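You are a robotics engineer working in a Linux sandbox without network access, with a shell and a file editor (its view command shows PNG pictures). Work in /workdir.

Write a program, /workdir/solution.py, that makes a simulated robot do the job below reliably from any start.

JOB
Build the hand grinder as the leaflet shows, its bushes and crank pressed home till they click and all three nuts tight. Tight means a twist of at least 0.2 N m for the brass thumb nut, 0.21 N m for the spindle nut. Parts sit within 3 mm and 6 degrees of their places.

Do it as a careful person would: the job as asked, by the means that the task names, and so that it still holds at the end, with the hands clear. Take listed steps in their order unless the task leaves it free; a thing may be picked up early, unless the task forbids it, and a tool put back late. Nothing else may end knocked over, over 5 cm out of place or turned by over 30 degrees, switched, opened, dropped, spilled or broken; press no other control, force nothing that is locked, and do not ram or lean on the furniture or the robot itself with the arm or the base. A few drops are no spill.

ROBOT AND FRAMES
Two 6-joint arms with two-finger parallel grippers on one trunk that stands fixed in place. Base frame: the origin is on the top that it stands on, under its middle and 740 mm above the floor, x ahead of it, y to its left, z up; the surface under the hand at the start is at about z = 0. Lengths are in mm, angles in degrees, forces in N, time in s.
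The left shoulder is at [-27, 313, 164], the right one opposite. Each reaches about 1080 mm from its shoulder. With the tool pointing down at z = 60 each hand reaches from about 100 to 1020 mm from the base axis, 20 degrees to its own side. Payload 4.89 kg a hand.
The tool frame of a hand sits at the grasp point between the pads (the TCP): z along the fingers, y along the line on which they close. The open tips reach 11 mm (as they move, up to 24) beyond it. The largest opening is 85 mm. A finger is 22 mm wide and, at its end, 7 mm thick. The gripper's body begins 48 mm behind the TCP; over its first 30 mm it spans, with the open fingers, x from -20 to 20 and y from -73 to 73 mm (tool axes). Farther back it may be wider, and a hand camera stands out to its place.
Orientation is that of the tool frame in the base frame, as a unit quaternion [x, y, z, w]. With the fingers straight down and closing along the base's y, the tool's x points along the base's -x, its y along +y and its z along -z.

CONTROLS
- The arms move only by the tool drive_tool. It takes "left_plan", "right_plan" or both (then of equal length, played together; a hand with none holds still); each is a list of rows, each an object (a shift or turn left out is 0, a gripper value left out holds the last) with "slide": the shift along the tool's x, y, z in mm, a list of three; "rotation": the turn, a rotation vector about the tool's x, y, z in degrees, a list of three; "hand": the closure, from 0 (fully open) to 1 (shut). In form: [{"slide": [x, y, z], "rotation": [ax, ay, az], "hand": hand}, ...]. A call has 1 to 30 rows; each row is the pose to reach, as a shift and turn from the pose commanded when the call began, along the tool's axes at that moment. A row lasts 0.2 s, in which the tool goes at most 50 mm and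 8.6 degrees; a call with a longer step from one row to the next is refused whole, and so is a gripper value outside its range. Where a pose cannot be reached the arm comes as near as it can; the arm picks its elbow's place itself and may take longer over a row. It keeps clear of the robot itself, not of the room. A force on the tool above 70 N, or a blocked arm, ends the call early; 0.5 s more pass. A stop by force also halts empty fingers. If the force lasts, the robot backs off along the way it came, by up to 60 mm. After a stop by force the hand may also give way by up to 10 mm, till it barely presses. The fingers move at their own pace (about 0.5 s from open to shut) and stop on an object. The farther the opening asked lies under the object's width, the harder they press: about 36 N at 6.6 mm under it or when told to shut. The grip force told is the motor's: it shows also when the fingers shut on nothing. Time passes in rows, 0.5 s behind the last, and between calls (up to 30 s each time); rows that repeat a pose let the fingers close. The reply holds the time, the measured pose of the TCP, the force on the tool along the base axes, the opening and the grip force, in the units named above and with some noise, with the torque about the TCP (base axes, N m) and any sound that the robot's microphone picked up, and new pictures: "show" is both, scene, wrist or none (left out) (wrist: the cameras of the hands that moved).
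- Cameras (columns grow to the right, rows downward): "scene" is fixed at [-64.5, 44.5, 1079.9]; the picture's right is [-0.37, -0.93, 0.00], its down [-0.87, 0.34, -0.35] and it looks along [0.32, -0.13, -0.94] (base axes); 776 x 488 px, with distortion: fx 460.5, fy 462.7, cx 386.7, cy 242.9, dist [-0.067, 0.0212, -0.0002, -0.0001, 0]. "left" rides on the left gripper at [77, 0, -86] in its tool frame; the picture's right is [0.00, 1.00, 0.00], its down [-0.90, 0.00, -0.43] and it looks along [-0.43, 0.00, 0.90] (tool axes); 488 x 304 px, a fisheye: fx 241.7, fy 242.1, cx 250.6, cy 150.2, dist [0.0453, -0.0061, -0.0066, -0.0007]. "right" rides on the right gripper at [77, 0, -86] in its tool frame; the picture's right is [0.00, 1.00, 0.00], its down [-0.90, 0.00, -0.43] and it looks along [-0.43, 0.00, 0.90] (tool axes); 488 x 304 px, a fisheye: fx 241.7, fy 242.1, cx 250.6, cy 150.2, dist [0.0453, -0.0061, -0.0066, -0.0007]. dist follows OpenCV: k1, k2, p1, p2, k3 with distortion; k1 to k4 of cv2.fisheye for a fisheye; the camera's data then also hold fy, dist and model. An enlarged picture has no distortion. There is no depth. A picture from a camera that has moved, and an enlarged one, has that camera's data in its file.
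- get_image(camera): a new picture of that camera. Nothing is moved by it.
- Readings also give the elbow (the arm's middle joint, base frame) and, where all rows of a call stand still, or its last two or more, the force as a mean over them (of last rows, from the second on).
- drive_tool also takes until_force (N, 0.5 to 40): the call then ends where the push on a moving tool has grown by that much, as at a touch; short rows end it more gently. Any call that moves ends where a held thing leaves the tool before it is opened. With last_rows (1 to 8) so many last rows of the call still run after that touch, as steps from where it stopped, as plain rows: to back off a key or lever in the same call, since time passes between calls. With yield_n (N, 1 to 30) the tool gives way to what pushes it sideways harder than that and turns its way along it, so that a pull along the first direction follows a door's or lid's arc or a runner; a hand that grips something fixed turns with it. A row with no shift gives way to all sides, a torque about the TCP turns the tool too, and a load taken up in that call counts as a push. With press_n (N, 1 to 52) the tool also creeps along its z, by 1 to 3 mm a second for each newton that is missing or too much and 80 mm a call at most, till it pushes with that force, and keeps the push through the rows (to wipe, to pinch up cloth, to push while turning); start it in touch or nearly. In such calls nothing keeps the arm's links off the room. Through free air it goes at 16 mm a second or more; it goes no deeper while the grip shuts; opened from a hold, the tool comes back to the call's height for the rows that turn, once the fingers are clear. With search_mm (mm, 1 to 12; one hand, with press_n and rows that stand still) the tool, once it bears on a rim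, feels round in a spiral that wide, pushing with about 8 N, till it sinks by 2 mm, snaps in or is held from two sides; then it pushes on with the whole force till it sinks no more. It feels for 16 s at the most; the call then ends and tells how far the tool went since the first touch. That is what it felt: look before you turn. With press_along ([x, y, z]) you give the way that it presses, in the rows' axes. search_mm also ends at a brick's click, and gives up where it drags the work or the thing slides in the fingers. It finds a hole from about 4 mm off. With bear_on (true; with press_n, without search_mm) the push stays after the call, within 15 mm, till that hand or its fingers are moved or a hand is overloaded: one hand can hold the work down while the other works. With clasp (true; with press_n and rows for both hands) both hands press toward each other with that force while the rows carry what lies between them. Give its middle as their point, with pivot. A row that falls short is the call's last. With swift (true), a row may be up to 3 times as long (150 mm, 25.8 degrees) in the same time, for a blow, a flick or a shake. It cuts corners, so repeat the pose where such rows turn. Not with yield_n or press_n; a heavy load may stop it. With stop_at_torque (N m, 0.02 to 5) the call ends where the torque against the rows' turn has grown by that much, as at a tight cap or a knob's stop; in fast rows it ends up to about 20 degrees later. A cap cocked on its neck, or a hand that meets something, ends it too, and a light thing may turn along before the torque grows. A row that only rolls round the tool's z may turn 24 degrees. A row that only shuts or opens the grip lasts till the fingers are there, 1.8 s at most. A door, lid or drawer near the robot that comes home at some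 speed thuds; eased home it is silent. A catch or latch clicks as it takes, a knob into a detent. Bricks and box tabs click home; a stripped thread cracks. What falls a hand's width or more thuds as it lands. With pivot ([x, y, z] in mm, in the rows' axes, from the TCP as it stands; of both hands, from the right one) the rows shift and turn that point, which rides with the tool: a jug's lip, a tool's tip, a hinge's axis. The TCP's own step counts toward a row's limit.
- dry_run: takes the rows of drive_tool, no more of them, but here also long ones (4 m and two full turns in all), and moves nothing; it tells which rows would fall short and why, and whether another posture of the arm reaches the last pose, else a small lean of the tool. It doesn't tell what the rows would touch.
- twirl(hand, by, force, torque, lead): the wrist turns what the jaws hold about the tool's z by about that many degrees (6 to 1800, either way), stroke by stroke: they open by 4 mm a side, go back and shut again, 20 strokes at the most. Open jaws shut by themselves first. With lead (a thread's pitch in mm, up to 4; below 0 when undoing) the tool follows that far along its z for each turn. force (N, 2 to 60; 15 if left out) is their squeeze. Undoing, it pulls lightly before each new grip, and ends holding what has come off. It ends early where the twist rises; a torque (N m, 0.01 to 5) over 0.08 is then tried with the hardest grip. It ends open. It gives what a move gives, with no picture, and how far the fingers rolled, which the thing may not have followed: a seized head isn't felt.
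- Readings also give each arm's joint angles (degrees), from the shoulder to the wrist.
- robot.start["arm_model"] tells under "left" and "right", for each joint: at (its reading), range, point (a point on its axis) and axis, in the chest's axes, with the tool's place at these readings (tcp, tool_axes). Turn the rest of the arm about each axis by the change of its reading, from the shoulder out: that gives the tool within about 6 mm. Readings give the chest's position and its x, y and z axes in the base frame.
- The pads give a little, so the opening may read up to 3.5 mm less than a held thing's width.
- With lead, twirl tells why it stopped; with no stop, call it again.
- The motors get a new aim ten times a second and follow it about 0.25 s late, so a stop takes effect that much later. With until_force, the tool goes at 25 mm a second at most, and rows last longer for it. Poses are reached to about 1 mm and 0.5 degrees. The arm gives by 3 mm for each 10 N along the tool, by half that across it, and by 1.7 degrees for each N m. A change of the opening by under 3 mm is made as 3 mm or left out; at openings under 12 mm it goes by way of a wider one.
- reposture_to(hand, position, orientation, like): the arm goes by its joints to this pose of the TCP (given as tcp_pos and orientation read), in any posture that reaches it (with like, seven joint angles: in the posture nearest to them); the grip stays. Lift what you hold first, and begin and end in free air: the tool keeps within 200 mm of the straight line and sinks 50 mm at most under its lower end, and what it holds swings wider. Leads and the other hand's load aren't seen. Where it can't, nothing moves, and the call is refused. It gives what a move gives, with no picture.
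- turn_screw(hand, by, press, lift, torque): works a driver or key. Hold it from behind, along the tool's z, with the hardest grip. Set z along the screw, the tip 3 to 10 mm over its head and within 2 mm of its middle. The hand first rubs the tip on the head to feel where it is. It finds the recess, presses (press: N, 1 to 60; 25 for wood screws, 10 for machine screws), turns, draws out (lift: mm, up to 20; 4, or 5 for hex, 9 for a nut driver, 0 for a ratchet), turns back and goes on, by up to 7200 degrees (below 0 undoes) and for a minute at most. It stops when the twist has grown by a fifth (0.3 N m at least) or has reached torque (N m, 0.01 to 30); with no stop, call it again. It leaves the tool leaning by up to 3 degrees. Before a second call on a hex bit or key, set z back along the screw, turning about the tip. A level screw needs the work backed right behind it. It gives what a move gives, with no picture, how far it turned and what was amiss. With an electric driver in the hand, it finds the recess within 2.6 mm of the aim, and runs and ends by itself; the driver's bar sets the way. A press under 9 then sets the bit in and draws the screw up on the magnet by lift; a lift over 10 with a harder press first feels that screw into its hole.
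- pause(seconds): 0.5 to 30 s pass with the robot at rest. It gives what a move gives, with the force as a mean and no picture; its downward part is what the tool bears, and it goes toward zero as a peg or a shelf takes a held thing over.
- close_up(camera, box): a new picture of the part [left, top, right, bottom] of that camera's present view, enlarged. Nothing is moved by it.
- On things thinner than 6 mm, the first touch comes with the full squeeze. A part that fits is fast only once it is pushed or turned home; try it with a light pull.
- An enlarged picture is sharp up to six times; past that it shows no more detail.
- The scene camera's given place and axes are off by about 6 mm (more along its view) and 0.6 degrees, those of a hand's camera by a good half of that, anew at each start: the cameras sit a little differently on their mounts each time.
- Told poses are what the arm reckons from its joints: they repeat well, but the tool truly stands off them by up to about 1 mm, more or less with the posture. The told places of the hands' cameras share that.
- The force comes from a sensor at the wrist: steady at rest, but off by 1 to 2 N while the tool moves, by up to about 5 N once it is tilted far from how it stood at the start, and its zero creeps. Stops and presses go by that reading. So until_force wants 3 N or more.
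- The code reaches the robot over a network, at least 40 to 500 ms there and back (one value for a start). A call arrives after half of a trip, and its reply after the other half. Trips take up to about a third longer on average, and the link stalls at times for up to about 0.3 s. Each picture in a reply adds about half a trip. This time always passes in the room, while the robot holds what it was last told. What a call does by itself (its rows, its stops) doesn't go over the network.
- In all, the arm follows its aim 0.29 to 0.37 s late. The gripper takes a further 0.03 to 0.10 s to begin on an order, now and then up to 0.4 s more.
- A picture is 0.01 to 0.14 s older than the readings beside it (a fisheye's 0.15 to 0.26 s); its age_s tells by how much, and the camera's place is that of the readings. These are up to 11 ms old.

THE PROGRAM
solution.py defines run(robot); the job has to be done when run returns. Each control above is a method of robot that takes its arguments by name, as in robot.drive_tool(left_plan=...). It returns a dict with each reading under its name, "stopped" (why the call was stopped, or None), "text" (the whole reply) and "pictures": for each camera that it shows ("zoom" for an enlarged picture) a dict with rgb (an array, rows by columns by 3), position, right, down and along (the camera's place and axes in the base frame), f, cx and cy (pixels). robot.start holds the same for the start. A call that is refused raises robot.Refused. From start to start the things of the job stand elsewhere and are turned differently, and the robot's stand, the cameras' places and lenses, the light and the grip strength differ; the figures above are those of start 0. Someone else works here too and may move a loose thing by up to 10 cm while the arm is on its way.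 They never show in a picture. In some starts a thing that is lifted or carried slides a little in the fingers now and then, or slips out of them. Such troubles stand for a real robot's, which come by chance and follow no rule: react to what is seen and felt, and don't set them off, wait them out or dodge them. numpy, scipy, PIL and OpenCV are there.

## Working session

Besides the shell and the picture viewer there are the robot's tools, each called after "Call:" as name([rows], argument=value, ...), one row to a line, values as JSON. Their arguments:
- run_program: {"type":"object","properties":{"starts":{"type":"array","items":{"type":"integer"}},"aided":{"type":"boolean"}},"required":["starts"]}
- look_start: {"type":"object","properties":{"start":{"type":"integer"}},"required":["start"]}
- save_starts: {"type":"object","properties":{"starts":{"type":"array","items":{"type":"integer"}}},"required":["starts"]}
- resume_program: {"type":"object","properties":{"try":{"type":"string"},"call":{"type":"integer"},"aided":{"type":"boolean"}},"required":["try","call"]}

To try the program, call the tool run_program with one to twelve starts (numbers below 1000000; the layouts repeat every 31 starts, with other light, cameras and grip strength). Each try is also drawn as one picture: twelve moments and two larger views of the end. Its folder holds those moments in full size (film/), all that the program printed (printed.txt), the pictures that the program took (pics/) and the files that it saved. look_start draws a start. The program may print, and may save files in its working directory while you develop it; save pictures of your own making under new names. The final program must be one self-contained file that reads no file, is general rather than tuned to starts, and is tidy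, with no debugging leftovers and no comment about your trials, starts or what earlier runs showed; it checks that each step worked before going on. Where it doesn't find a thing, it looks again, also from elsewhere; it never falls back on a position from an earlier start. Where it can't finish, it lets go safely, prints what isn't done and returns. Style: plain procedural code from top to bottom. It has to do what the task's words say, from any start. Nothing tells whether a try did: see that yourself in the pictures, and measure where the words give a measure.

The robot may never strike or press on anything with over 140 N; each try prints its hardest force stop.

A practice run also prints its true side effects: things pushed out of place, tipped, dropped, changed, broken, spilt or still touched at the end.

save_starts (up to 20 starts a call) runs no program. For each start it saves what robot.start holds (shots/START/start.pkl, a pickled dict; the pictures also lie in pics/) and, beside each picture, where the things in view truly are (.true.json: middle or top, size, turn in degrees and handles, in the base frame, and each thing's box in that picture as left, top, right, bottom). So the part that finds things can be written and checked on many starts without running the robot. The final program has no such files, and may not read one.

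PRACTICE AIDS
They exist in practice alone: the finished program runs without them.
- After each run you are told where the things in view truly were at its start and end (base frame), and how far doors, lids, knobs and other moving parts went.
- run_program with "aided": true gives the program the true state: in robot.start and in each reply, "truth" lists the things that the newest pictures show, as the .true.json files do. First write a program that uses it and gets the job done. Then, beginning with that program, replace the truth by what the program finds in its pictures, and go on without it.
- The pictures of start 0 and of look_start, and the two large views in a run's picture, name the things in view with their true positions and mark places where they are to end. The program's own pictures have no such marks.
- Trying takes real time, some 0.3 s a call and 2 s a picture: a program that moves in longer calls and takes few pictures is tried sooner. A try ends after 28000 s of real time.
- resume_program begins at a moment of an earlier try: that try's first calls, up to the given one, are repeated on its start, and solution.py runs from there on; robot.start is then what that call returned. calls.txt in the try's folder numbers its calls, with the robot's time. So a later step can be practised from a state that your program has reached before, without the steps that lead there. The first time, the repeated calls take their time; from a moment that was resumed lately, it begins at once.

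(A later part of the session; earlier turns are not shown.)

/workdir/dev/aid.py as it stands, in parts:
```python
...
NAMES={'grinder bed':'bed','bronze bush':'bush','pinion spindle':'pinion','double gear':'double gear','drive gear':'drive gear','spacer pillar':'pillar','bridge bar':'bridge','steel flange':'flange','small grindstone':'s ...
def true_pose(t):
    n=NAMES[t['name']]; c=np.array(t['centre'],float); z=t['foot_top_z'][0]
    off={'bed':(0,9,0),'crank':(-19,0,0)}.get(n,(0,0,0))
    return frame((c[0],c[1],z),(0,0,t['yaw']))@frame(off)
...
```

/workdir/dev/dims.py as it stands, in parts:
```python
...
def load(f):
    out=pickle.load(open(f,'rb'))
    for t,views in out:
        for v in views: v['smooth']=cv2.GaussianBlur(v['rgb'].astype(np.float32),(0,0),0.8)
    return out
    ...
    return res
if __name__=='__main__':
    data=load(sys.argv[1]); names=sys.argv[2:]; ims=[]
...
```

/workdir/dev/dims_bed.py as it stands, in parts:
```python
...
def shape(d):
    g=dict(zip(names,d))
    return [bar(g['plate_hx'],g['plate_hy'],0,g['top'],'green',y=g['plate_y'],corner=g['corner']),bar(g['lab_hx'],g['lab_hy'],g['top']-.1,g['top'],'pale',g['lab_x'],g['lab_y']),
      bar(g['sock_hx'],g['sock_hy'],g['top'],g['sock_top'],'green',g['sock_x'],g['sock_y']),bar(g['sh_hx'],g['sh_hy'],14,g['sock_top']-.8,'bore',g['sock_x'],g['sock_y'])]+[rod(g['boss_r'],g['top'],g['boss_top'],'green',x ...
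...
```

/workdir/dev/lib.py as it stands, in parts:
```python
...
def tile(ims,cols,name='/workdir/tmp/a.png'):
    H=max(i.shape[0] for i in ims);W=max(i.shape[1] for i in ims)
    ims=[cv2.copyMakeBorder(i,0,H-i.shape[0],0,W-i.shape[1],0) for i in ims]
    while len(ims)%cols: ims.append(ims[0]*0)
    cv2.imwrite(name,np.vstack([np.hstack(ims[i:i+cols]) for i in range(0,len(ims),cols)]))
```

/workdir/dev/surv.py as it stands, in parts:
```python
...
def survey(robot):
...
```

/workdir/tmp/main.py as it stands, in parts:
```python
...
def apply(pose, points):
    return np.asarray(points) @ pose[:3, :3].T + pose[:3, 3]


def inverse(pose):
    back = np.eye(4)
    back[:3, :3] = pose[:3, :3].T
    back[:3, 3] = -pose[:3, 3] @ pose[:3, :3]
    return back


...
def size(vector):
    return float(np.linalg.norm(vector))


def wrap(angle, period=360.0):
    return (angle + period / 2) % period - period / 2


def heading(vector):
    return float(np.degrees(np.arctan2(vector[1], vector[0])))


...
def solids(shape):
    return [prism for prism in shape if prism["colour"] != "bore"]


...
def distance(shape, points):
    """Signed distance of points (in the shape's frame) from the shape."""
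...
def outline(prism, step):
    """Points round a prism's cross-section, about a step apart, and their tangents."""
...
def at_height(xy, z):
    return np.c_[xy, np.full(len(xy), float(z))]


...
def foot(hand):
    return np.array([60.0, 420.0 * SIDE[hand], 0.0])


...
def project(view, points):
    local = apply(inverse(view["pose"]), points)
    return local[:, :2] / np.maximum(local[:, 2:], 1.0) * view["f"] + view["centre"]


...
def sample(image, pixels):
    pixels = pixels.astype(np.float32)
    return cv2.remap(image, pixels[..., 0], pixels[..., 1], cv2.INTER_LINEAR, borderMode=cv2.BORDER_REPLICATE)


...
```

```bash
cd /workdir; grep -v '^ *$' runs/029_start70/printed.txt | cut -c1-260 | sed -n '/PICK drive/,$p' | head -60; grep -n twirl runs/029_start70/calls.txt; grep checkpoint runs/029_start70/printed.txt
```

```text
PICK drive gear left 29 [-0.   -0.   75.49] tilt 180.00 yaw -120.00 1.04
drive gear from [539. 340.   0.] tilt 0.00 yaw -54.00 to [538.81 338.98   0.01] tilt 0.00 yaw -54.00 support 0.86
gap 14.1 [-0.4  0.1  0.8] gripped [ 0.1  -0.65 75.69] [ 0.01  0.05 75.66] 0.72
bed [258.81  -7.56  -0.23] tilt 0.19 yaw -13.28 -> [258.27  -7.53  -0.54] tilt 0.19 yaw -13.37 0.76
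held [ 0.01  0.05 75.66] [ 1.1   0.26 76.51] [-0.83  0.7   0.21] 0.44
lowered [0.24 0.42 6.59] [ 0.1  0.  -2.5]
wiggled [-0.16  0.42  6.59] [-0.6 -0.2  3.1]
wiggled [-0.06  0.02  6.59] [-0.4 -0.1  3.3]
wiggled [0.14 0.12 6.59] [-0.6 -0.3  3.2]
wiggled [ 0.14 -0.08  6.49] [-1.6  1.2  9. ]
PICK bridge left 39 [-0.    0.   24.77] tilt 180.00 yaw 180.00 0.25
bridge from [442.  44.   0.] tilt 0.00 yaw -82.00 to [442.1   43.02  -0.14] tilt 0.00 yaw -81.83 support 0.82
gap 32.0 [-1.  -0.3  0.3] gripped [-0.58  0.18 25.34] [-0.38  0.19 25.34] 0.92
DROPPED bridge
{'name': 'bridge bar', 'centre': [442.0, 44.0, 5.0], 'size': [214.0, 32.0, 10.0], 'yaw': -81.0, 'tilt': 0, 'foot_top_z': [0.0, 10.0]}
PICK bridge left 39 [-0.    0.   24.77] tilt 180.00 yaw 180.00 0.2
bridge from [442.  44.   0.] tilt 0.00 yaw -81.00 to [441.15  43.34  -0.09] tilt 0.00 yaw -81.67 support 0.87
gap 32.0 [-0.1  0.1  0. ] gripped [-0.19  0.4  25.79] [-0.64  0.18 25.79] 0.92
bed [258.27  -7.53  -0.54] tilt 0.19 yaw -13.37 -> [257.9   -7.45   0.8 ] tilt 0.19 yaw -13.23 0.82
held [-0.64  0.18 25.79] [-0.69  0.14 25.81] [ 0.02 -0.   -0.07] 0.85
lowered [-0.09  0.52  0.21] [ 0.  -0.1 -3. ]
== checkpoint bridge after call 297
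PICK thumb nut left 40 [-0. -0. 28.] tilt 180.00 yaw -135.00 2.39
thumb nut from [227.  93.   0.] tilt 0.00 yaw -117.00 to [226.31  92.59  -0.15] tilt 0.00 yaw -117.00 support 0.87
gap 25.9 [-0.1 -0.3  0.6] gripped [-0.05 -0.61 28.46] [-0.11 -0.33 28.45] 0.64
bed [257.9   -7.45   0.8 ] tilt 0.19 yaw -13.23 -> [257.96  -7.57   0.66] tilt 0.19 yaw -13.49 0.82
held [-0.11 -0.33 28.45] [-0.11  0.06 28.3 ] [0.2  0.02 0.  ] 0.81
lowered [-0.41 -0.32  6.81] [-0.1 -0.4  0.6]
[([169.0, 15.0, 95.0], -103.0, 0, [88.0, 102.0]), ([72.0, -162.0, 7.0], 72.0, 0, [0.0, 14.0])]
== checkpoint nut after call 320
TWIRL {'by': 1800, 'force': 15, 'torque': 0.3, 'lead': 1.25} dz -3.9 gap 39.0 [-0.3  0.3  0.4] -152.0 ['t: 500.4', 'fingers rolled: 1050.0', 'strokes: 7'] ['stopped', 'text', 't', 'fingers rolled', 'strokes', 'truth', 'pictures']
[([169.0, 15.0, 92.0], -73.0, 0, [85.0, 99.0]), ([72.0, -162.0, 7.0], 72.0, 0, [0.0, 14.0])]
TWIRL {'by': 1800, 'force': 15, 'torque': 0.3, 'lead': 1.25} dz -4.2 gap 39.0 [0.3 0.1 0.9] -152.0 ['t: 561.9', 'fingers rolled: 900.0', 'strokes: 6'] ['stopped', 'text', 't', 'fingers rolled', 'strokes', 'truth', 'pictures']
[([169.0, 15.0, 89.0], 107.0, 0, [82.0, 96.0]), ([72.0, -162.0, 7.0], 72.0, 0, [0.0, 14.0])]
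TWIRL {'by': 1800, 'force': 15, 'torque': 0.3, 'lead': 1.25} dz -1.4 gap 39.0 [ 0.  -0.2  0.1] 26.0 ['t: 596.6', 'fingers rolled: 227.0', 'strokes: 4', 'stopped: the twist at the wrist rose to the torque asked for'] ['stopped', 'text', 't', 'fingers rolled', '
[([169.0, 16.0, 88.0], -135.0, 0, [81.0, 95.0]), ([72.0, -162.0, 7.0], 72.0, 0, [0.0, 14.0])]
TWIRL {'by': 1800, 'force': 15, 'torque': 0.3, 'lead': 1.25} dz -0.1 gap 39.7 [-0.5  0.1  0.2] 22.0 ['t: 609.0', 'fingers rolled: 0.0', 'strokes: 2', 'stopped: the twist at the wrist rose to the torque asked for'] ['stopped', 'text', 't', 'fingers rolled', 'st
[([169.0, 16.0, 88.0], -135.0, 0, [81.0, 95.0]), ([72.0, -162.0, 7.0], 72.0, 0, [0.0, 14.0])]
PICK thumb nut left 45 [ 0. -0. 28.] tilt 180.00 yaw -30.00 1.86
thumb nut from [  72. -162.    0.] tilt 0.00 yaw 72.00 to [  71.03 -162.04    0.14] tilt 0.00 yaw 72.00 support 0.86
gap 26.9 [ 0.  -0.5  0.7] gripped [-0.31 -0.12 27.96] [-0.34  0.23 27.96] 0.6
bed [257.96  -7.57   0.66] tilt 0.19 yaw -13.49 -> [257.66  -6.32   0.57] tilt 0.19 yaw -13.98 0.72
held [-0.34  0.23 27.96] [-0.17  0.23 27.91] [-0.77 -0.58 -0.  ] 0.9
lowered [0.23 0.36 6.95] [-0.1  0.1  0.8]
[([169.0, 16.0, 88.0], -135.0, 0, [81.0, 95.0]), ([348.0, -27.0, 95.0], 166.0, 0, [88.0, 102.0])]
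== checkpoint nut after call 353
TWIRL {'by': 1800, 'force': 15, 'torque': 0.3, 'lead': 1.25} dz -3.5 gap 40.6 [-0.1 -0.4  0.1] -151.0 ['t: 705.6', 'fingers rolled: 1050.0', 'strokes: 7'] ['stopped', 'text', 't', 'fingers rolled', 'strokes', 'truth', 'pictures']
[([169.0, 16.0, 88.0], -135.0, 0, [81.0, 95.0]), ([348.0, -27.0, 92.0], -164.0, 0, [85.0, 99.0])]
TWIRL {'by': 1800, 'force': 15, 'torque': 0.3, 'lead': 1.25} dz -3.8 gap 40.6 [ 0.  -0.3  0.3] -150.0 ['t: 766.5', 'fingers rolled: 900.0', 'strokes: 6'] ['stopped', 'text', 't', 'fingers rolled', 'strokes', 'truth', 'pictures']
[([169.0, 16.0, 88.0], -135.0, 0, [81.0, 95.0]), ([348.0, -27.0, 89.0], 16.0, 0, [82.0, 96.0])]
TWIRL {'by': 1800, 'force': 15, 'torque': 0.3, 'lead': 1.25} dz -0.5 gap 84.8 [ 0.  -0.7  0.3] 18.0 ['t: 839.4', 'fingers rolled: 227.0', 'strokes: 4', 'stopped: the twist at the wrist rose to the torque asked for'] ['stopped', 'text', 't', 'fingers rolled', '
[([164.0, 17.0, 88.0], -133.0, 0, [81.0, 95.0]), ([344.0, -22.0, 88.0], 140.0, 0, [81.0, 95.0])]
TWIRL {'by': 1800, 'force': 15, 'torque': 0.3, 'lead': 1.25} dz 0.1 gap 39.7 [-0.1 -0.6  0.6] 14.0 ['t: 851.7', 'fingers rolled: 0.0', 'strokes: 2', 'stopped: the twist at the wrist rose to the torque asked for'] ['stopped', 'text', 't', 'fingers rolled', 'str
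[([164.0, 17.0, 88.0], -133.0, 0, [81.0, 95.0]), ([344.0, -22.0, 88.0], 137.0, 0, [81.0, 95.0])]
PICK flange right 44 [ 0.    0.   24.58] tilt 180.00 yaw 75.00 1.87
no view
no view
Traceback (most recent call last):
321:321 500.4 s twirl
323:323 561.9 s twirl
325:325 596.6 s twirl
327:327 609.0 s twirl
354:354 705.6 s twirl
356:356 766.5 s twirl
358:358 839.4 s twirl
360:360 851.7 s twirl
== checkpoint cal after call 45
== checkpoint bridge after call 297
== checkpoint nut after call 320
== checkpoint nut after call 353
```

View /workdir/runs/029_start70/film.png

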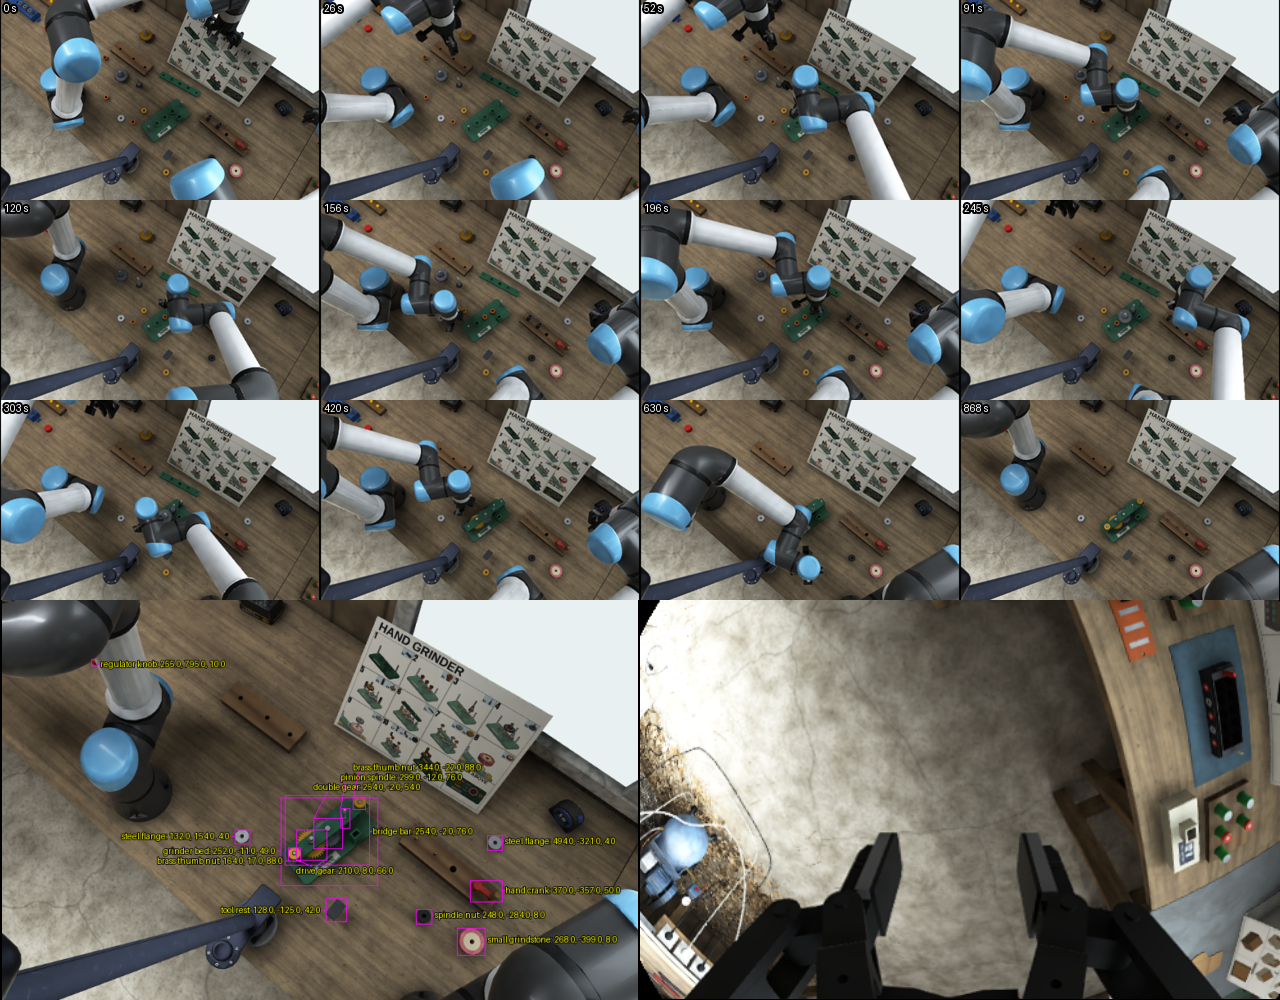

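```bash
cd /workdir; cat dev/surv.py dev/wall.py; python3 - <<'E'
import sys; sys.path.insert(0,'/workdir/dev')
from lib import *
ims=[]
for s in range(10):
    d=pickle.load(open(f'runs/023_start{s}/survey.pkl','rb'))
    print(s,len(d['views']),d['views'][0].keys(),d['views'][0]['rgb'].shape, [round(v['pose'][2,3]) for v in d['views']])
    bed=[t for t in d['truth'] if t['name']=='grinder bed'][0]
    c=np.array([350,bed['centre'][1]-230,0])
    v=min(d['views'],key=lambda v:size(project(v,[c])[0]-(244,150)))
    ims.append(v['rgb'][:300,:,::-1])
tile(ims[:9],3)
E
```

```text
import sys; sys.path.insert(0,'/workdir/dev')
from exp1 import *
def look_over(robot, hand, spot, far=460):
    options = [(slant, viewpoint(spot, far, yaw, slant, 14)) for yaw in range(0, 360, 20) for slant in (-30, -15, 0, 15, 30)]
    options.sort(key=lambda option: effort(hand, option[1]) + abs(option[0]))
    return go_to_one(robot, hand, [tool for _, tool in options if hand_points(tool, 85)[:, 2].min() > 290])
def survey(robot):
    truth={}; views=[]
    def take(hand):
        v=look(robot,hand); v['arms']={h:ARMS[h]['tool'].copy() for h in SIDE}; views.append(v)
        robot.get_image(camera=hand)
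        for t in robot.truth: truth[(t['name'],tuple(t['centre']))]=t
    for t in robot.start['truth']: truth[(t['name'],tuple(t['centre']))]=t
    by=[t for t in truth.values() if t['name']=='grinder bed'][0]['centre'][1]
    for hand in SIDE:
        take(hand)
        sw=posture(hand,ARMS[hand]['tool'])[0]
        tools=[viewpoint(foot(hand)+(110,-SIDE[hand]*80,0),480,yaw,sl,10) for yaw in range(0,360,15) for sl in (-40,-30,-20,-10,0,10,20,30,40)]
        tools=[t for t in tools if abs(posture(hand,t)[0]-sw)<8 and hand_points(t,85)[:,2].min()>290]
        tools.sort(key=lambda t:effort(hand,t))
        if go_to_one(robot,hand,tools): take(hand)
        else: print('no near view',hand)
    for y in (150,450,750,1050):
        for hand in SIDE:
            if abs(SIDE[hand]*y-by)>700: continue
            spots=[np.array([x,SIDE[hand]*y,0.]) for x in (150,350,540)][::1 if ARMS[hand]['tool'][0,3]<380 else -1]
            make_way(robot,hand,spots)
            for spot in spots:
                if look_over(robot,hand,spot): take(hand)
                else: print('no view',hand,spot)
    return views,list(truth.values())
import sys; sys.path.insert(0,'/workdir/dev')
from lib import *
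from scipy.signal import find_peaks
for n in range(10):
    s=pickle.load(open(f'runs/023_start{n}/survey.pkl','rb')); o=[]
    for v in s['views']:
        b=links(v['hand'],posture(v['hand'],v['tool'])); k=(b[:,0]+b[:,3]).argmax()
        hp=hand_points(v['tool'],85)
        if max(b[k,0]+b[k,3],hp[:,0].max())>660: o.append((int(b[k,0]+b[k,3]),int(b[k,1]),int(hp[:,0].max())))
    print(n,o)
    for j,xs in enumerate((np.arange(600,830,2.),np.arange(-220,10,2.))):
        X,Y=np.meshgrid(xs,np.arange(-1300,1300,4.),indexing='ij'); P=np.stack([X,Y,0*X],-1).reshape(-1,3)
        num=np.zeros(len(xs)-2); den=num.copy()
        for v in s['views']:
            v['smooth']=cv2.GaussianBlur(v['rgb'].astype(np.float32),(0,0),.8)
            px=project(v,P); ok=((px>2).all(1)&(px<485).all(1)&(px[:,1]<280)&(apply(inverse(v['pose']),P)[:,2]>50)).reshape(X.shape)
            im=np.log(sample(v['smooth'],px.reshape(*X.shape,2))+20)
            g=np.linalg.norm(im[2:]-im[:-2],axis=2); ok=ok[2:]&ok[:-2]
            num+=(np.minimum(g,.4)*ok).sum(1); den+=ok.sum(1)
        y=num/(den+50); p,q=find_peaks(y,prominence=.015); print('    ',[(int(xs[k+1]),round(float(y[k]),2),round(float(a),2)) for k,a in zip(p,q['prominences'])])
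0 19 dict_keys(['rgb', 'pose', 'f', 'centre', 'faint', 'hand', 'tool', 'blockers', 'arms']) (488, 488, 3) [418, 451, 395, 473, 449, 447, 449, 448, 447, 448, 448, 447, 449, 447, 448, 448, 447, 448, 448]
1 19 dict_keys(['rgb', 'pose', 'f', 'centre', 'faint', 'hand', 'tool', 'blockers', 'arms']) (488, 488, 3) [404, 451, 340, 451, 448, 448, 448, 449, 448, 448, 448, 448, 448, 449, 448, 448, 448, 448, 448]
2 16 dict_keys(['rgb', 'pose', 'f', 'centre', 'faint', 'hand', 'tool', 'blockers', 'arms']) (488, 488, 3) [426, 451, 391, 450, 448, 448, 448, 448, 449, 449, 448, 448, 448, 448, 449, 448]
3 16 dict_keys(['rgb', 'pose', 'f', 'centre', 'faint', 'hand', 'tool', 'blockers', 'arms']) (488, 488, 3) [421, 451, 338, 451, 449, 448, 448, 448, 448, 448, 449, 449, 449, 449, 448, 448]
4 16 dict_keys(['rgb', 'pose', 'f', 'centre', 'faint', 'hand', 'tool', 'blockers', 'arms']) (488, 488, 3) [329, 451, 392, 452, 448, 448, 448, 448, 449, 448, 448, 448, 448, 448, 448, 448]
5 19 dict_keys(['rgb', 'pose', 'f', 'centre', 'faint', 'hand', 'tool', 'blockers', 'arms']) (488, 488, 3) [393, 480, 357, 452, 448, 448, 448, 449, 449, 449, 449, 449, 449, 447, 448, 448, 449, 449, 449]
6 19 dict_keys(['rgb', 'pose', 'f', 'centre', 'faint', 'hand', 'tool', 'blockers', 'arms']) (488, 488, 3) [411, 451, 403, 452, 448, 448, 448, 448, 448, 448, 448, 448, 449, 448, 448, 448, 448, 448, 448]
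7 19 dict_keys(['rgb', 'pose', 'f', 'centre', 'faint', 'hand', 'tool', 'blockers', 'arms']) (488, 488, 3) [451, 450, 367, 451, 449, 448, 448, 448, 448, 448, 448, 448, 448, 449, 449, 449, 448, 448, 448]
8 16 dict_keys(['rgb', 'pose', 'f', 'centre', 'faint', 'hand', 'tool', 'blockers', 'arms']) (488, 488, 3) [340, 451, 334, 473, 447, 448, 448, 449, 448, 449, 449, 448, 448, 448, 448, 449]
9 16 dict_keys(['rgb', 'pose', 'f', 'centre', 'faint', 'hand', 'tool', 'blockers', 'arms']) (488, 488, 3) [419, 450, 389, 472, 449, 448, 449, 448, 448, 448, 449, 449, 449, 448, 448, 449]
```

View /workdir/tmp/a.png

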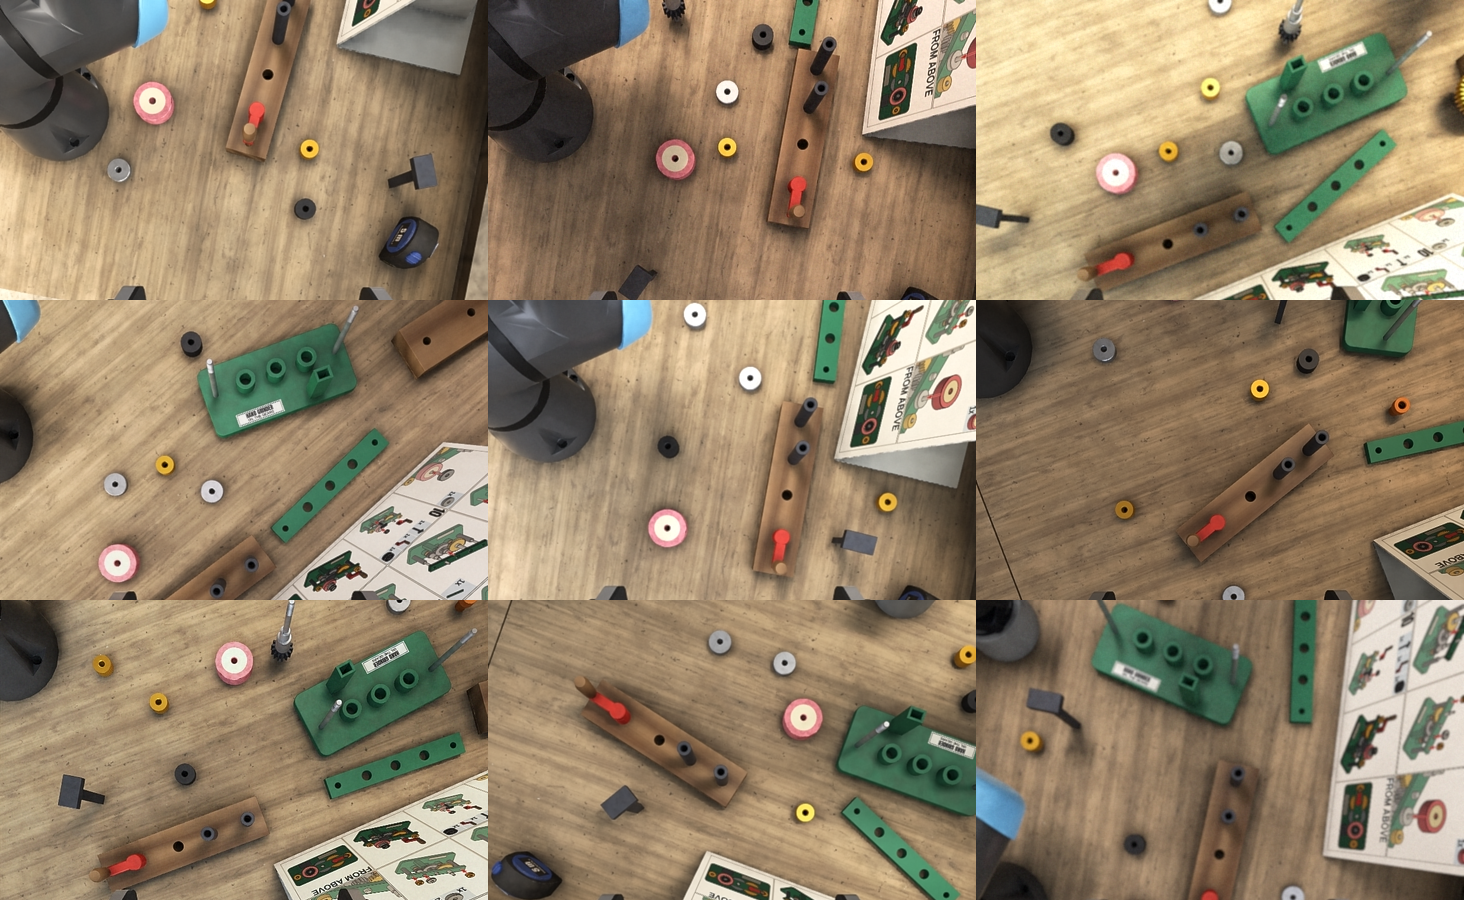

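```bash
cd /workdir; cat > dev/cstat.py <<'E'
import sys; sys.path.insert(0,'/workdir/dev')
from aid import *
from scipy.ndimage import median_filter
def hull_px(view,prism,pose):
    ring=outline(prism,6)[0]
    if not prism['corner']: ring=prism['at']+prism['half']*np.array([(1,1),(1,-1),(-1,1),(-1,-1)])
    p=apply(pose,np.vstack([at_height(ring,prism['low']),at_height(ring,prism['high'])]))
    if apply(inverse(view['pose']),p)[:,2].min()<20: return None
    return cv2.convexHull(np.rint(project(view,p)*8).astype(np.int32))
def feats(v):
    im=np.log(cv2.GaussianBlur(v['rgb'].astype(np.float32),(0,0),.8)+6)
    F=np.stack([im[...,0]-im[...,1],im[...,1]-im[...,2],im.mean(2)],-1)
    return F
if __name__=='__main__':
  S={}
  for s in range(10):
    d=pickle.load(open(f'runs/023_start{s}/survey.pkl','rb'))
    woods=[]
    for v in d['views'][4:]:
        F=feats(v); w=np.median(F[:280].reshape(-1,3),0); woods.append(w)
        for t in d['truth']:
            if t['name'] not in NAMES or t['tilt']>3: continue
            n=NAMES[t['name']]; P=true_pose(t); c=project(v,[t['centre']])[0]
            if not(20<c[0]<468 and 20<c[1]<260): continue
            lab=np.zeros((488,488),np.uint8); eye=apply(inverse(P),v['pose'][:3,3])
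            cols=[]
            for p in sorted(SHAPES[n],key=lambda p:p['high']+(2 if p['colour']=='bore' else 0)):
                h=hull_px(v,p if p['colour']!='bore' else {**p,'low':p['high']},P)
                if p['colour'] not in cols: cols.append(p['colour'])
                if h is not None: cv2.fillConvexPoly(lab,h,cols.index(p['colour'])+1,8,3)
            ring=cv2.dilate((lab>0).astype(np.uint8),np.ones((31,31)))>cv2.dilate((lab>0).astype(np.uint8),np.ones((13,13)))
            wl=np.median(F[ring],0)
            for k,cn in enumerate(cols):
                m=cv2.erode((lab==k+1).astype(np.uint8),np.ones((4,4)))>0
                if m.sum()>8 and cn!='bore': S.setdefault((n,cn),[]).append(np.r_[np.median(F[m],0)-wl,s])
    woods=np.array(woods); print(s,'wood',np.percentile(woods,[10,50,90],axis=0).round(2).T.tolist())
  for k,a in S.items():
    a=np.array(a); print(k,len(a),np.percentile(a[:,:3],[5,25,50,75,95],axis=0).round(2).T.tolist())
E
python3 dev/cstat.py
```

```text
0 wood [[0.13, 0.15, 0.17], [0.22, 0.24, 0.28], [4.74, 4.92, 5.06]]
1 wood [[0.14, 0.19, 0.22], [0.21, 0.24, 0.26], [4.73, 4.93, 5.14]]
2 wood [[0.11, 0.13, 0.16], [0.26, 0.28, 0.35], [5.0, 5.1, 5.23]]
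3 wood [[0.12, 0.16, 0.19], [0.19, 0.24, 0.24], [4.73, 4.89, 5.02]]
4 wood [[0.12, 0.14, 0.17], [0.2, 0.24, 0.26], [4.8, 4.93, 5.08]]
5 wood [[0.14, 0.2, 0.25], [0.24, 0.27, 0.36], [4.39, 4.62, 4.88]]
6 wood [[0.11, 0.19, 0.24], [0.2, 0.28, 0.35], [4.68, 4.96, 5.09]]
7 wood [[0.11, 0.14, 0.16], [0.21, 0.24, 0.27], [4.62, 4.82, 5.05]]
8 wood [[0.09, 0.13, 0.17], [0.19, 0.2, 0.21], [4.75, 4.84, 5.0]]
9 wood [[0.08, 0.14, 0.16], [0.21, 0.23, 0.26], [4.83, 5.0, 5.07]]
('pinion', 'grey') 30 [[-0.16, -0.14, -0.12, -0.1, 0.01], [-0.24, -0.23, -0.2, -0.18, -0.0], [-0.65, -0.44, -0.28, -0.14, 0.09]]
('bush', 'orange') 105 [[0.02, 0.19, 0.3, 0.36, 0.41], [-0.01, 0.29, 0.39, 0.42, 0.48], [-1.03, -0.75, -0.5, -0.23, 0.07]]
('bed', 'green') 32 [[-0.74, -0.72, -0.68, -0.63, -0.6], [-0.01, 0.01, 0.02, 0.03, 0.04], [-0.47, -0.44, -0.38, -0.33, -0.22]]
('bed', 'pale') 32 [[-0.22, -0.18, -0.17, -0.16, -0.15], [-0.23, -0.22, -0.21, -0.19, -0.16], [-0.02, 0.24, 0.33, 0.39, 0.46]]
('bed', 'grey') 32 [[-0.47, -0.32, -0.26, -0.21, -0.03], [-0.2, -0.16, -0.11, -0.07, -0.01], [-0.54, -0.44, -0.34, -0.24, 0.02]]
('drive gear', 'grey') 28 [[-0.14, -0.08, -0.04, -0.03, -0.01], [-0.21, -0.13, -0.08, -0.02, 0.03], [-0.59, -0.37, -0.21, -0.09, 0.21]]
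('drive gear', 'yellow') 28 [[-0.16, -0.1, 0.08, 0.12, 0.16], [0.24, 0.41, 0.83, 0.87, 0.89], [-0.24, -0.06, 0.04, 0.19, 0.32]]
('bridge', 'green') 33 [[-0.87, -0.81, -0.78, -0.73, -0.68], [0.01, 0.02, 0.04, 0.05, 0.06], [-0.49, -0.43, -0.37, -0.31, -0.23]]
('flange', 'grey') 64 [[-0.2, -0.16, -0.15, -0.14, -0.05], [-0.26, -0.24, -0.24, -0.21, -0.07], [-0.11, 0.18, 0.34, 0.42, 0.52]]
('thumb nut', 'yellow') 69 [[-0.06, 0.02, 0.1, 0.14, 0.17], [-0.0, 0.57, 0.74, 0.79, 0.82], [-0.48, -0.31, -0.17, 0.06, 0.22]]
('pillar', 'grey') 53 [[-0.19, -0.15, -0.12, -0.09, -0.04], [-0.3, -0.27, -0.24, -0.2, -0.17], [-1.17, -0.97, -0.82, -0.68, -0.37]]
('stone', 'pink') 31 [[0.03, 0.15, 0.25, 0.3, 0.35], [-0.27, -0.26, -0.25, -0.21, -0.16], [0.03, 0.2, 0.25, 0.28, 0.3]]
('stone', 'pale') 31 [[-0.18, -0.13, -0.11, -0.06, 0.15], [-0.23, -0.18, -0.11, -0.09, -0.06], [0.35, 0.47, 0.57, 0.61, 0.66]]
('tool rest', 'grey') 28 [[-0.18, -0.16, -0.15, -0.14, -0.1], [-0.3, -0.29, -0.28, -0.27, -0.21], [-0.65, -0.57, -0.44, -0.35, -0.19]]
('spindle nut', 'grey') 21 [[-0.15, -0.14, -0.11, -0.11, -0.03], [-0.26, -0.23, -0.22, -0.2, -0.07], [-1.1, -0.97, -0.87, -0.82, -0.54]]
('double gear', 'grey') 23 [[-0.23, -0.17, -0.17, -0.16, -0.02], [-0.31, -0.28, -0.27, -0.26, -0.02], [-0.41, -0.23, -0.11, 0.08, 0.28]]
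```

```bash
cd /workdir; cat > dev/cls.py <<'E'
import sys; sys.path.insert(0,'/workdir/dev')
from aid import *
HUES = {"wood": (0, 0), "rack": (0.19, 0.04), "grey": (-0.13, -0.21), "green": (-0.55, 0.02), "orange": (0.27, 0.33),
        "yellow": (0.03, 0.55), "pink": (0.2, -0.24), "red": (0.7, -0.1), "blue": (-0.5, -0.6)}
COLOURS = ["hidden"] + list(HUES) + ["dark", "pale"]
def colours(view):
    light = np.log(view["smooth"] + 6)
    hue, light = -np.diff(light, axis=2), light.mean(2)
    small = cv2.resize(np.dstack([hue, light]), None, fx=0.25, fy=0.25, interpolation=cv2.INTER_NEAREST)
    wood = np.array([0.16, 0.25, 4.9], np.float32)
    for blur in (None, None, None, 14, 9):
        like = np.exp(-((small - wood)[..., :2] ** 2).sum(2, keepdims=True) / 0.08 ** 2) * (small[..., 2:] > 3.8)
        whole = (small * like).sum((0, 1)) / (like.sum() + 1e-6)
        wood = whole if blur is None else ((cv2.GaussianBlur(small * like, (0, 0), blur) + 0.02 * whole)
                                           / (cv2.GaussianBlur(like, (0, 0), blur)[..., None] + 0.02))
    wood = cv2.resize(wood, light.shape[::-1])
    hue, light = hue - wood[..., :2], light - wood[..., 2]
    label = 1 + np.argmin([((hue - np.float32(h)) ** 2).sum(2) for h in HUES.values()], axis=0).astype(np.uint8)
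    grey = label == COLOURS.index("grey")
    label[grey & (light < -0.45) | (light < -1.1) & (label <= 2)] = COLOURS.index("dark")
    label[(grey | (label == 1) & (light > 0.4)) & (light > 0.15)] = COLOURS.index("pale")
    return label
PAL=np.array([(0,0,0),(150,190,215),(40,80,140),(150,150,150),(0,170,0),(0,120,255),(0,255,255),(220,150,255),(0,0,255),(255,100,0),(70,50,50),(255,255,255)],np.uint8)
def load(s,run='023'):
    d=pickle.load(open(f'/workdir/runs/{run}_start{s}/survey.pkl','rb'))
    for v in d['views']: v['smooth']=cv2.GaussianBlur(v['rgb'].astype(np.float32),(0,0),.8)
    return d
if __name__=='__main__':
    ims=[]
    for s in range(9):
        d=load(s)
        bed=[t for t in d['truth'] if t['name']=='grinder bed'][0]
        c=np.array([350,bed['centre'][1]+float(sys.argv[1]),0])
        v=min(d['views'],key=lambda v:size(project(v,[c])[0]-(244,150)))
        t=time.time(); L=colours(v); t=time.time()-t
        ims.append(PAL[L][:300]); 
    print(t); tile(ims,3)
E
python3 dev/cls.py -230
```

```text
0.07528448104858398
```

View /workdir/tmp/a.png

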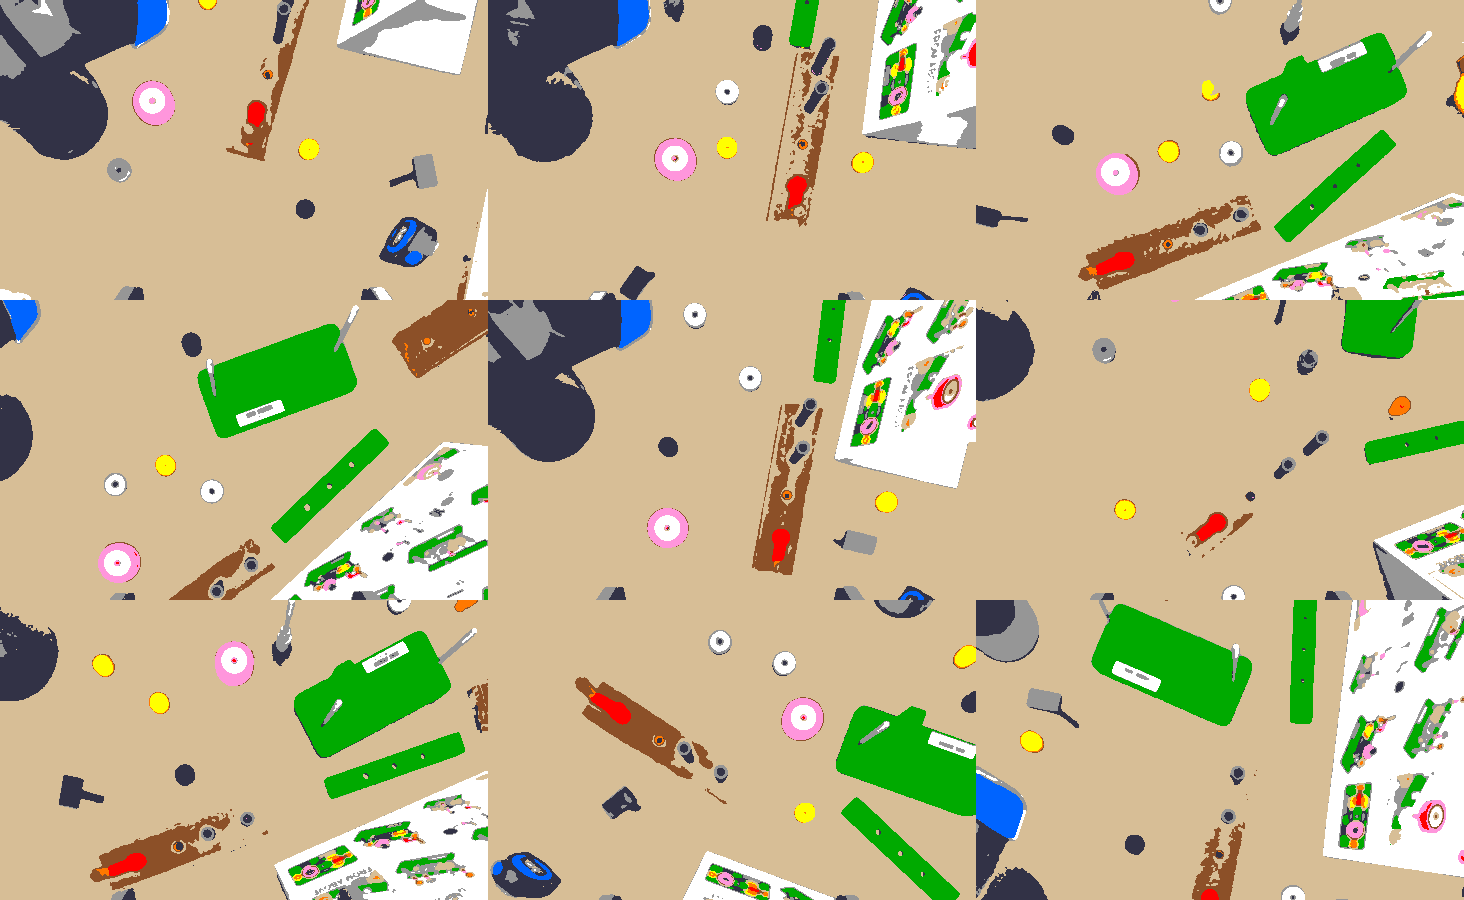

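```bash
cd /workdir; sed -i 's/"rack": (0.19, 0.04)/"rack": (0.11, 0.02)/; s/(None, None, None, 14, 9)/(None, None, None, 18, 14)/; s|/ 0.08 \*\* 2|/ 0.07 ** 2|' dev/cls.py; python3 dev/cls.py 250
```

```text
0.06907224655151367
```

View /workdir/tmp/a.png

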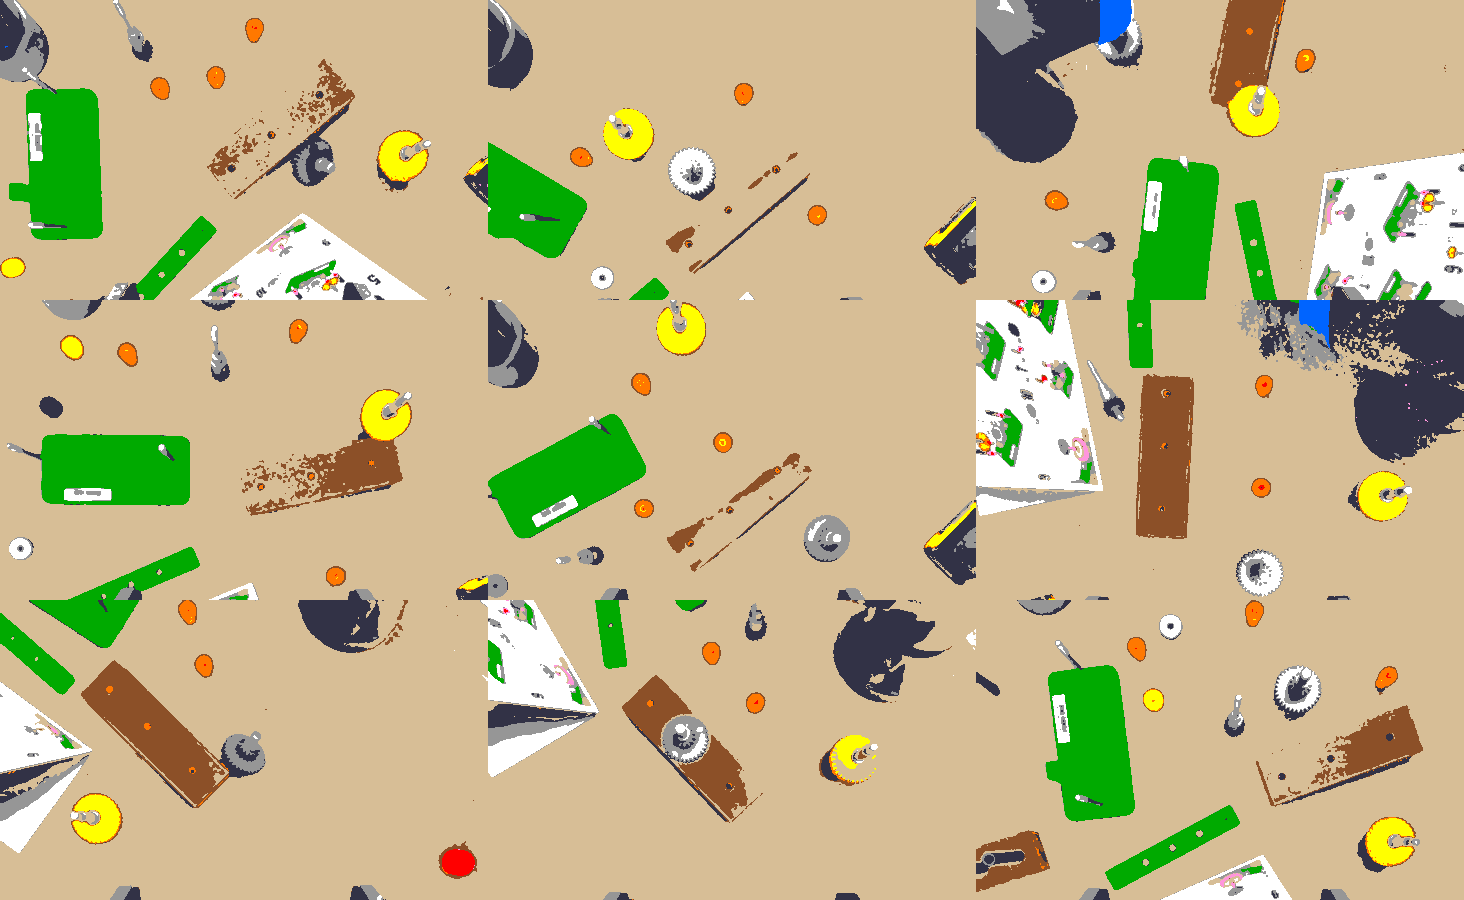

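```bash
cd /workdir; cat > tmp/rests.py <<'E'
import sys; sys.path.insert(0,'/workdir/dev')
from aid import *
from scipy.spatial import ConvexHull
for name,shape in SHAPES.items():
    if name=='bed': continue
    pts=[]
    for p in solids(shape):
        q=dict(p)
        if p['teeth']: q['half']=p['half']+1.8; q['corner']=p['corner']+1.8
        ring=outline(q,1)[0] if p['corner'] else p['at']+p['half']*np.array([(1,1),(1,-1),(-1,1),(-1,-1)])
        pts+= [at_height(ring,p['low']),at_height(ring,p['high'])]
    pts=np.vstack(pts)
    g=np.random.rand(200000,3)*(pts.max(0)-pts.min(0))+pts.min(0); m=g[distance(shape,g)<0].mean(0)
    h=ConvexHull(pts); n,o=h.equations[:,:3],h.equations[:,3]; hh=-(n@m+o); feet=m+n*hh[:,None]
    ok=(feet@n.T+o).max(1)<.05; out=[]
    for k in np.flatnonzero(ok):
        up=-n[k]; t=round(np.degrees(np.arccos(up[2]))); s=round(heading(up)) if name in('bridge','tool rest','crank') else 0
        if not any(abs(t-a)<4 and abs(wrap(s-b))<15 for a,b,_ in out): out.append((t,s,round(hh[k],1)))
    print(name,m.round(1),sorted(out))
for s in range(20):
    T={}
    import json
    for f in glob.glob(f'shots/{s}/pics/*.true.json'):
        j=json.load(open(f)); j=j if isinstance(j,list) else j.get('things',j)
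        for t in j: T[(t['name'],tuple(t['centre']))]=t
    if s<10:
        for t in pickle.load(open(f'runs/023_start{s}/survey.pkl','rb'))['truth']: T[(t['name'],tuple(t['centre']))]=t
    print(s,[(t['name'][:6],t['centre'][:2],round(min(size(np.array(t['centre'][:2])-foot(h)[:2]) for h in SIDE))) for t in T.values() if t['name'] in ('pinion spindle','grinder bed')], sorted(round(min(size(np.array(t['centre'][:2])-foot(h)[:2]) for h in SIDE)) for t in T.values() if t['name'] in NAMES)[:3], {t['name'] for t in T.values() if t['name'] not in NAMES})
E
python3 tmp/rests.py
```

```text
bush [ 0.  -0.  13.1] [(0, 0, np.float64(13.1)), (76, 0, np.float64(10.6)), (180, 0, np.float64(8.9))]
pinion [-0.   0.  36.8] [(0, 0, np.float64(36.8)), (98, 0, np.float64(14.6)), (180, 0, np.float64(74.2))]
double gear [ 0.  -0.1 27.3] [(0, 0, np.float64(27.3)), (30, 0, np.float64(26.0)), (90, 0, np.float64(33.7)), (125, 0, np.float64(28.0)), (180, 0, np.float64(40.7))]
drive gear [-0.1 -0.1 38.1] [(0, 0, np.float64(38.1)), (47, 0, np.float64(29.6)), (90, 0, np.float64(33.7)), (120, 0, np.float64(30.8)), (180, 0, np.float64(53.9))]
pillar [ 0. -0. 28.] [(0, 0, np.float64(28.0)), (90, 0, np.float64(8.9)), (180, 0, np.float64(28.0))]
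bridge [0.  0.  4.9] [(0, -180, np.float64(4.9)), (90, -90, np.float64(16.0)), (90, 0, np.float64(107.0)), (90, 90, np.float64(16.0)), (90, 180, np.float64(107.0)), (180, 0, np.float64(4.9))]
flange [0. 0. 4.] [(0, 0, np.float64(4.0)), (90, 0, np.float64(16.9)), (180, 0, np.float64(4.0))]
thumb nut [0.  0.  7.8] [(0, 0, np.float64(7.8)), (90, 0, np.float64(13.2)), (180, 0, np.float64(6.2))]
stone [-0.   0.1  8. ] [(0, 0, np.float64(8.0)), (90, 0, np.float64(28.0)), (180, 0, np.float64(8.1))]
tool rest [-0.  0. 57.] [(0, 0, np.float64(57.0)), (80, -180, np.float64(16.5)), (80, 0, np.float64(16.4)), (84, -90, np.float64(9.9)), (84, 90, np.float64(10.0)), (180, 0, np.float64(26.8))]
crank [20.6  0.  23.2] [(23, -180, np.float64(17.6)), (31, -132, np.float64(18.4)), (31, 132, np.float64(18.5)), (78, 180, np.float64(26.3)), (90, -93, np.float64(9.9)), (90, 93, np.float64(10.0)), (141, -9, np.float64(17.9)), (141, 9, np.float64(17.9))]
spindle nut [-0.1 -0.   8.4] [(0, 0, np.float64(8.4)), (90, 0, np.float64(15.2)), (180, 0, np.float64(6.6))]
0 [('grinde', [183.0, -56.0], 384), ('pinion', [138.0, 141.0], 290)] [128, 145, 183] set()
1 [('grinde', [168.0, -128.0], 311), ('pinion', [234.0, -248.0], 245)] [213, 245, 277] set()
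2 [('grinde', [312.0, -564.0], 290), ('pinion', [214.0, -588.0], 228)] [143, 173, 228] set()
3 [('grinde', [287.0, -31.0], 450), ('pinion', [208.0, 165.0], 295)] [179, 215, 218] set()
4 [('grinde', [205.0, -48.0], 399), ('pinion', [323.0, -90.0], 422)] [154, 194, 230] set()
5 [('grinde', [174.0, 181.0], 265), ('pinion', [496.0, 311.0], 449)] [138, 185, 219] set()
6 [('grinde', [317.0, 73.0], 432), ('pinion', [214.0, -35.0], 415)] [149, 211, 243] set()
7 [('grinde', [246.0, 105.0], 366), ('pinion', [222.0, 300.0], 202), ('pinion', [222.0, 299.0], 202), ('pinion', [223.0, 300.0], 202)] [179, 181, 202] set()
8 [('grinde', [257.0, -15.0], 450), ('pinion', [308.0, 191.0], 338)] [178, 209, 255] set()
9 [('grinde', [282.0, -39.0], 441), ('pinion', [365.0, 461.0], 308)] [197, 231, 232] set()
10 [('grinde', [251.0, -68.0], 400), ('pinion', [258.0, 97.0], 379)] [190, 218, 234] set()
11 [('grinde', [187.0, 93.0], 351), ('pinion', [307.0, 242.0], 304)] [158, 194, 231] set()
12 [('grinde', [290.0, 29.0], 454), ('pinion', [309.0, 234.0], 311)] [171, 172, 233] set()
13 [('grinde', [193.0, -187.0], 268), ('pinion', [158.0, 177.0], 262)] [226, 253, 262] set()
14 [('grinde', [311.0, 24.0], 469), ('pinion', [309.0, 552.0], 282)] [191, 253, 282] {'leaflet'}
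15 [('grinde', [292.0, 139.0], 364), ('pinion', [184.0, 188.0], 263)] [151, 162, 233] set()
16 [('grinde', [299.0, 35.0], 453), ('pinion', [337.0, 275.0], 313)] [169, 213, 237] set()
17 [('grinde', [304.0, -36.0], 455), ('pinion', [206.0, 335.0], 169)] [154, 169, 229] set()
18 [('grinde', [271.0, -25.0], 448), ('pinion', [314.0, 136.0], 381)] [194, 200, 202] set()
19 [('grinde', [190.0, 18.0], 422), ('pinion', [345.0, -68.0], 453)] [184, 237, 287] set()
```

```bash
cd /workdir; cat > tmp/m1.py <<'E'
import sys; sys.path.insert(0,'/workdir/dev')
from cls import *
ims=[]
for s,z in ((1,22),(4,22),(5,22),(8,22)):
    d=load(s); by=[t for t in d['truth'] if t['name']=='grinder bed'][0]['centre'][1]
    X,Y=np.meshgrid(np.arange(800,-100,-3.),np.arange(by+750,by-750,-3.),indexing='ij'); P=np.stack([X,Y,0*X+z],-1)
    num=0;den=0;rgb=0
    for v in d['views']:
        L=colours(v); px=project(v,P.reshape(-1,3)).reshape(*X.shape,2).astype(np.float32)
        l=cv2.remap(L,px[...,0],px[...,1],cv2.INTER_NEAREST); l[px[...,1]>280]=0
        lg=np.log(v['smooth']+6); u=lg[...,0]-lg[...,2]*.4-lg[...,1]*.6; u-=np.median(u[L==1])
        ok=(l==1)|(l==2); num=num+sample(u,px)*ok; den=den+ok
    ims.append(np.clip(128+num/(den+.3)*800,0,255).astype(np.uint8)[...,None].repeat(3,2))
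tile(ims,2)
E
python3 tmp/m1.py
```

```text
(no output)
```

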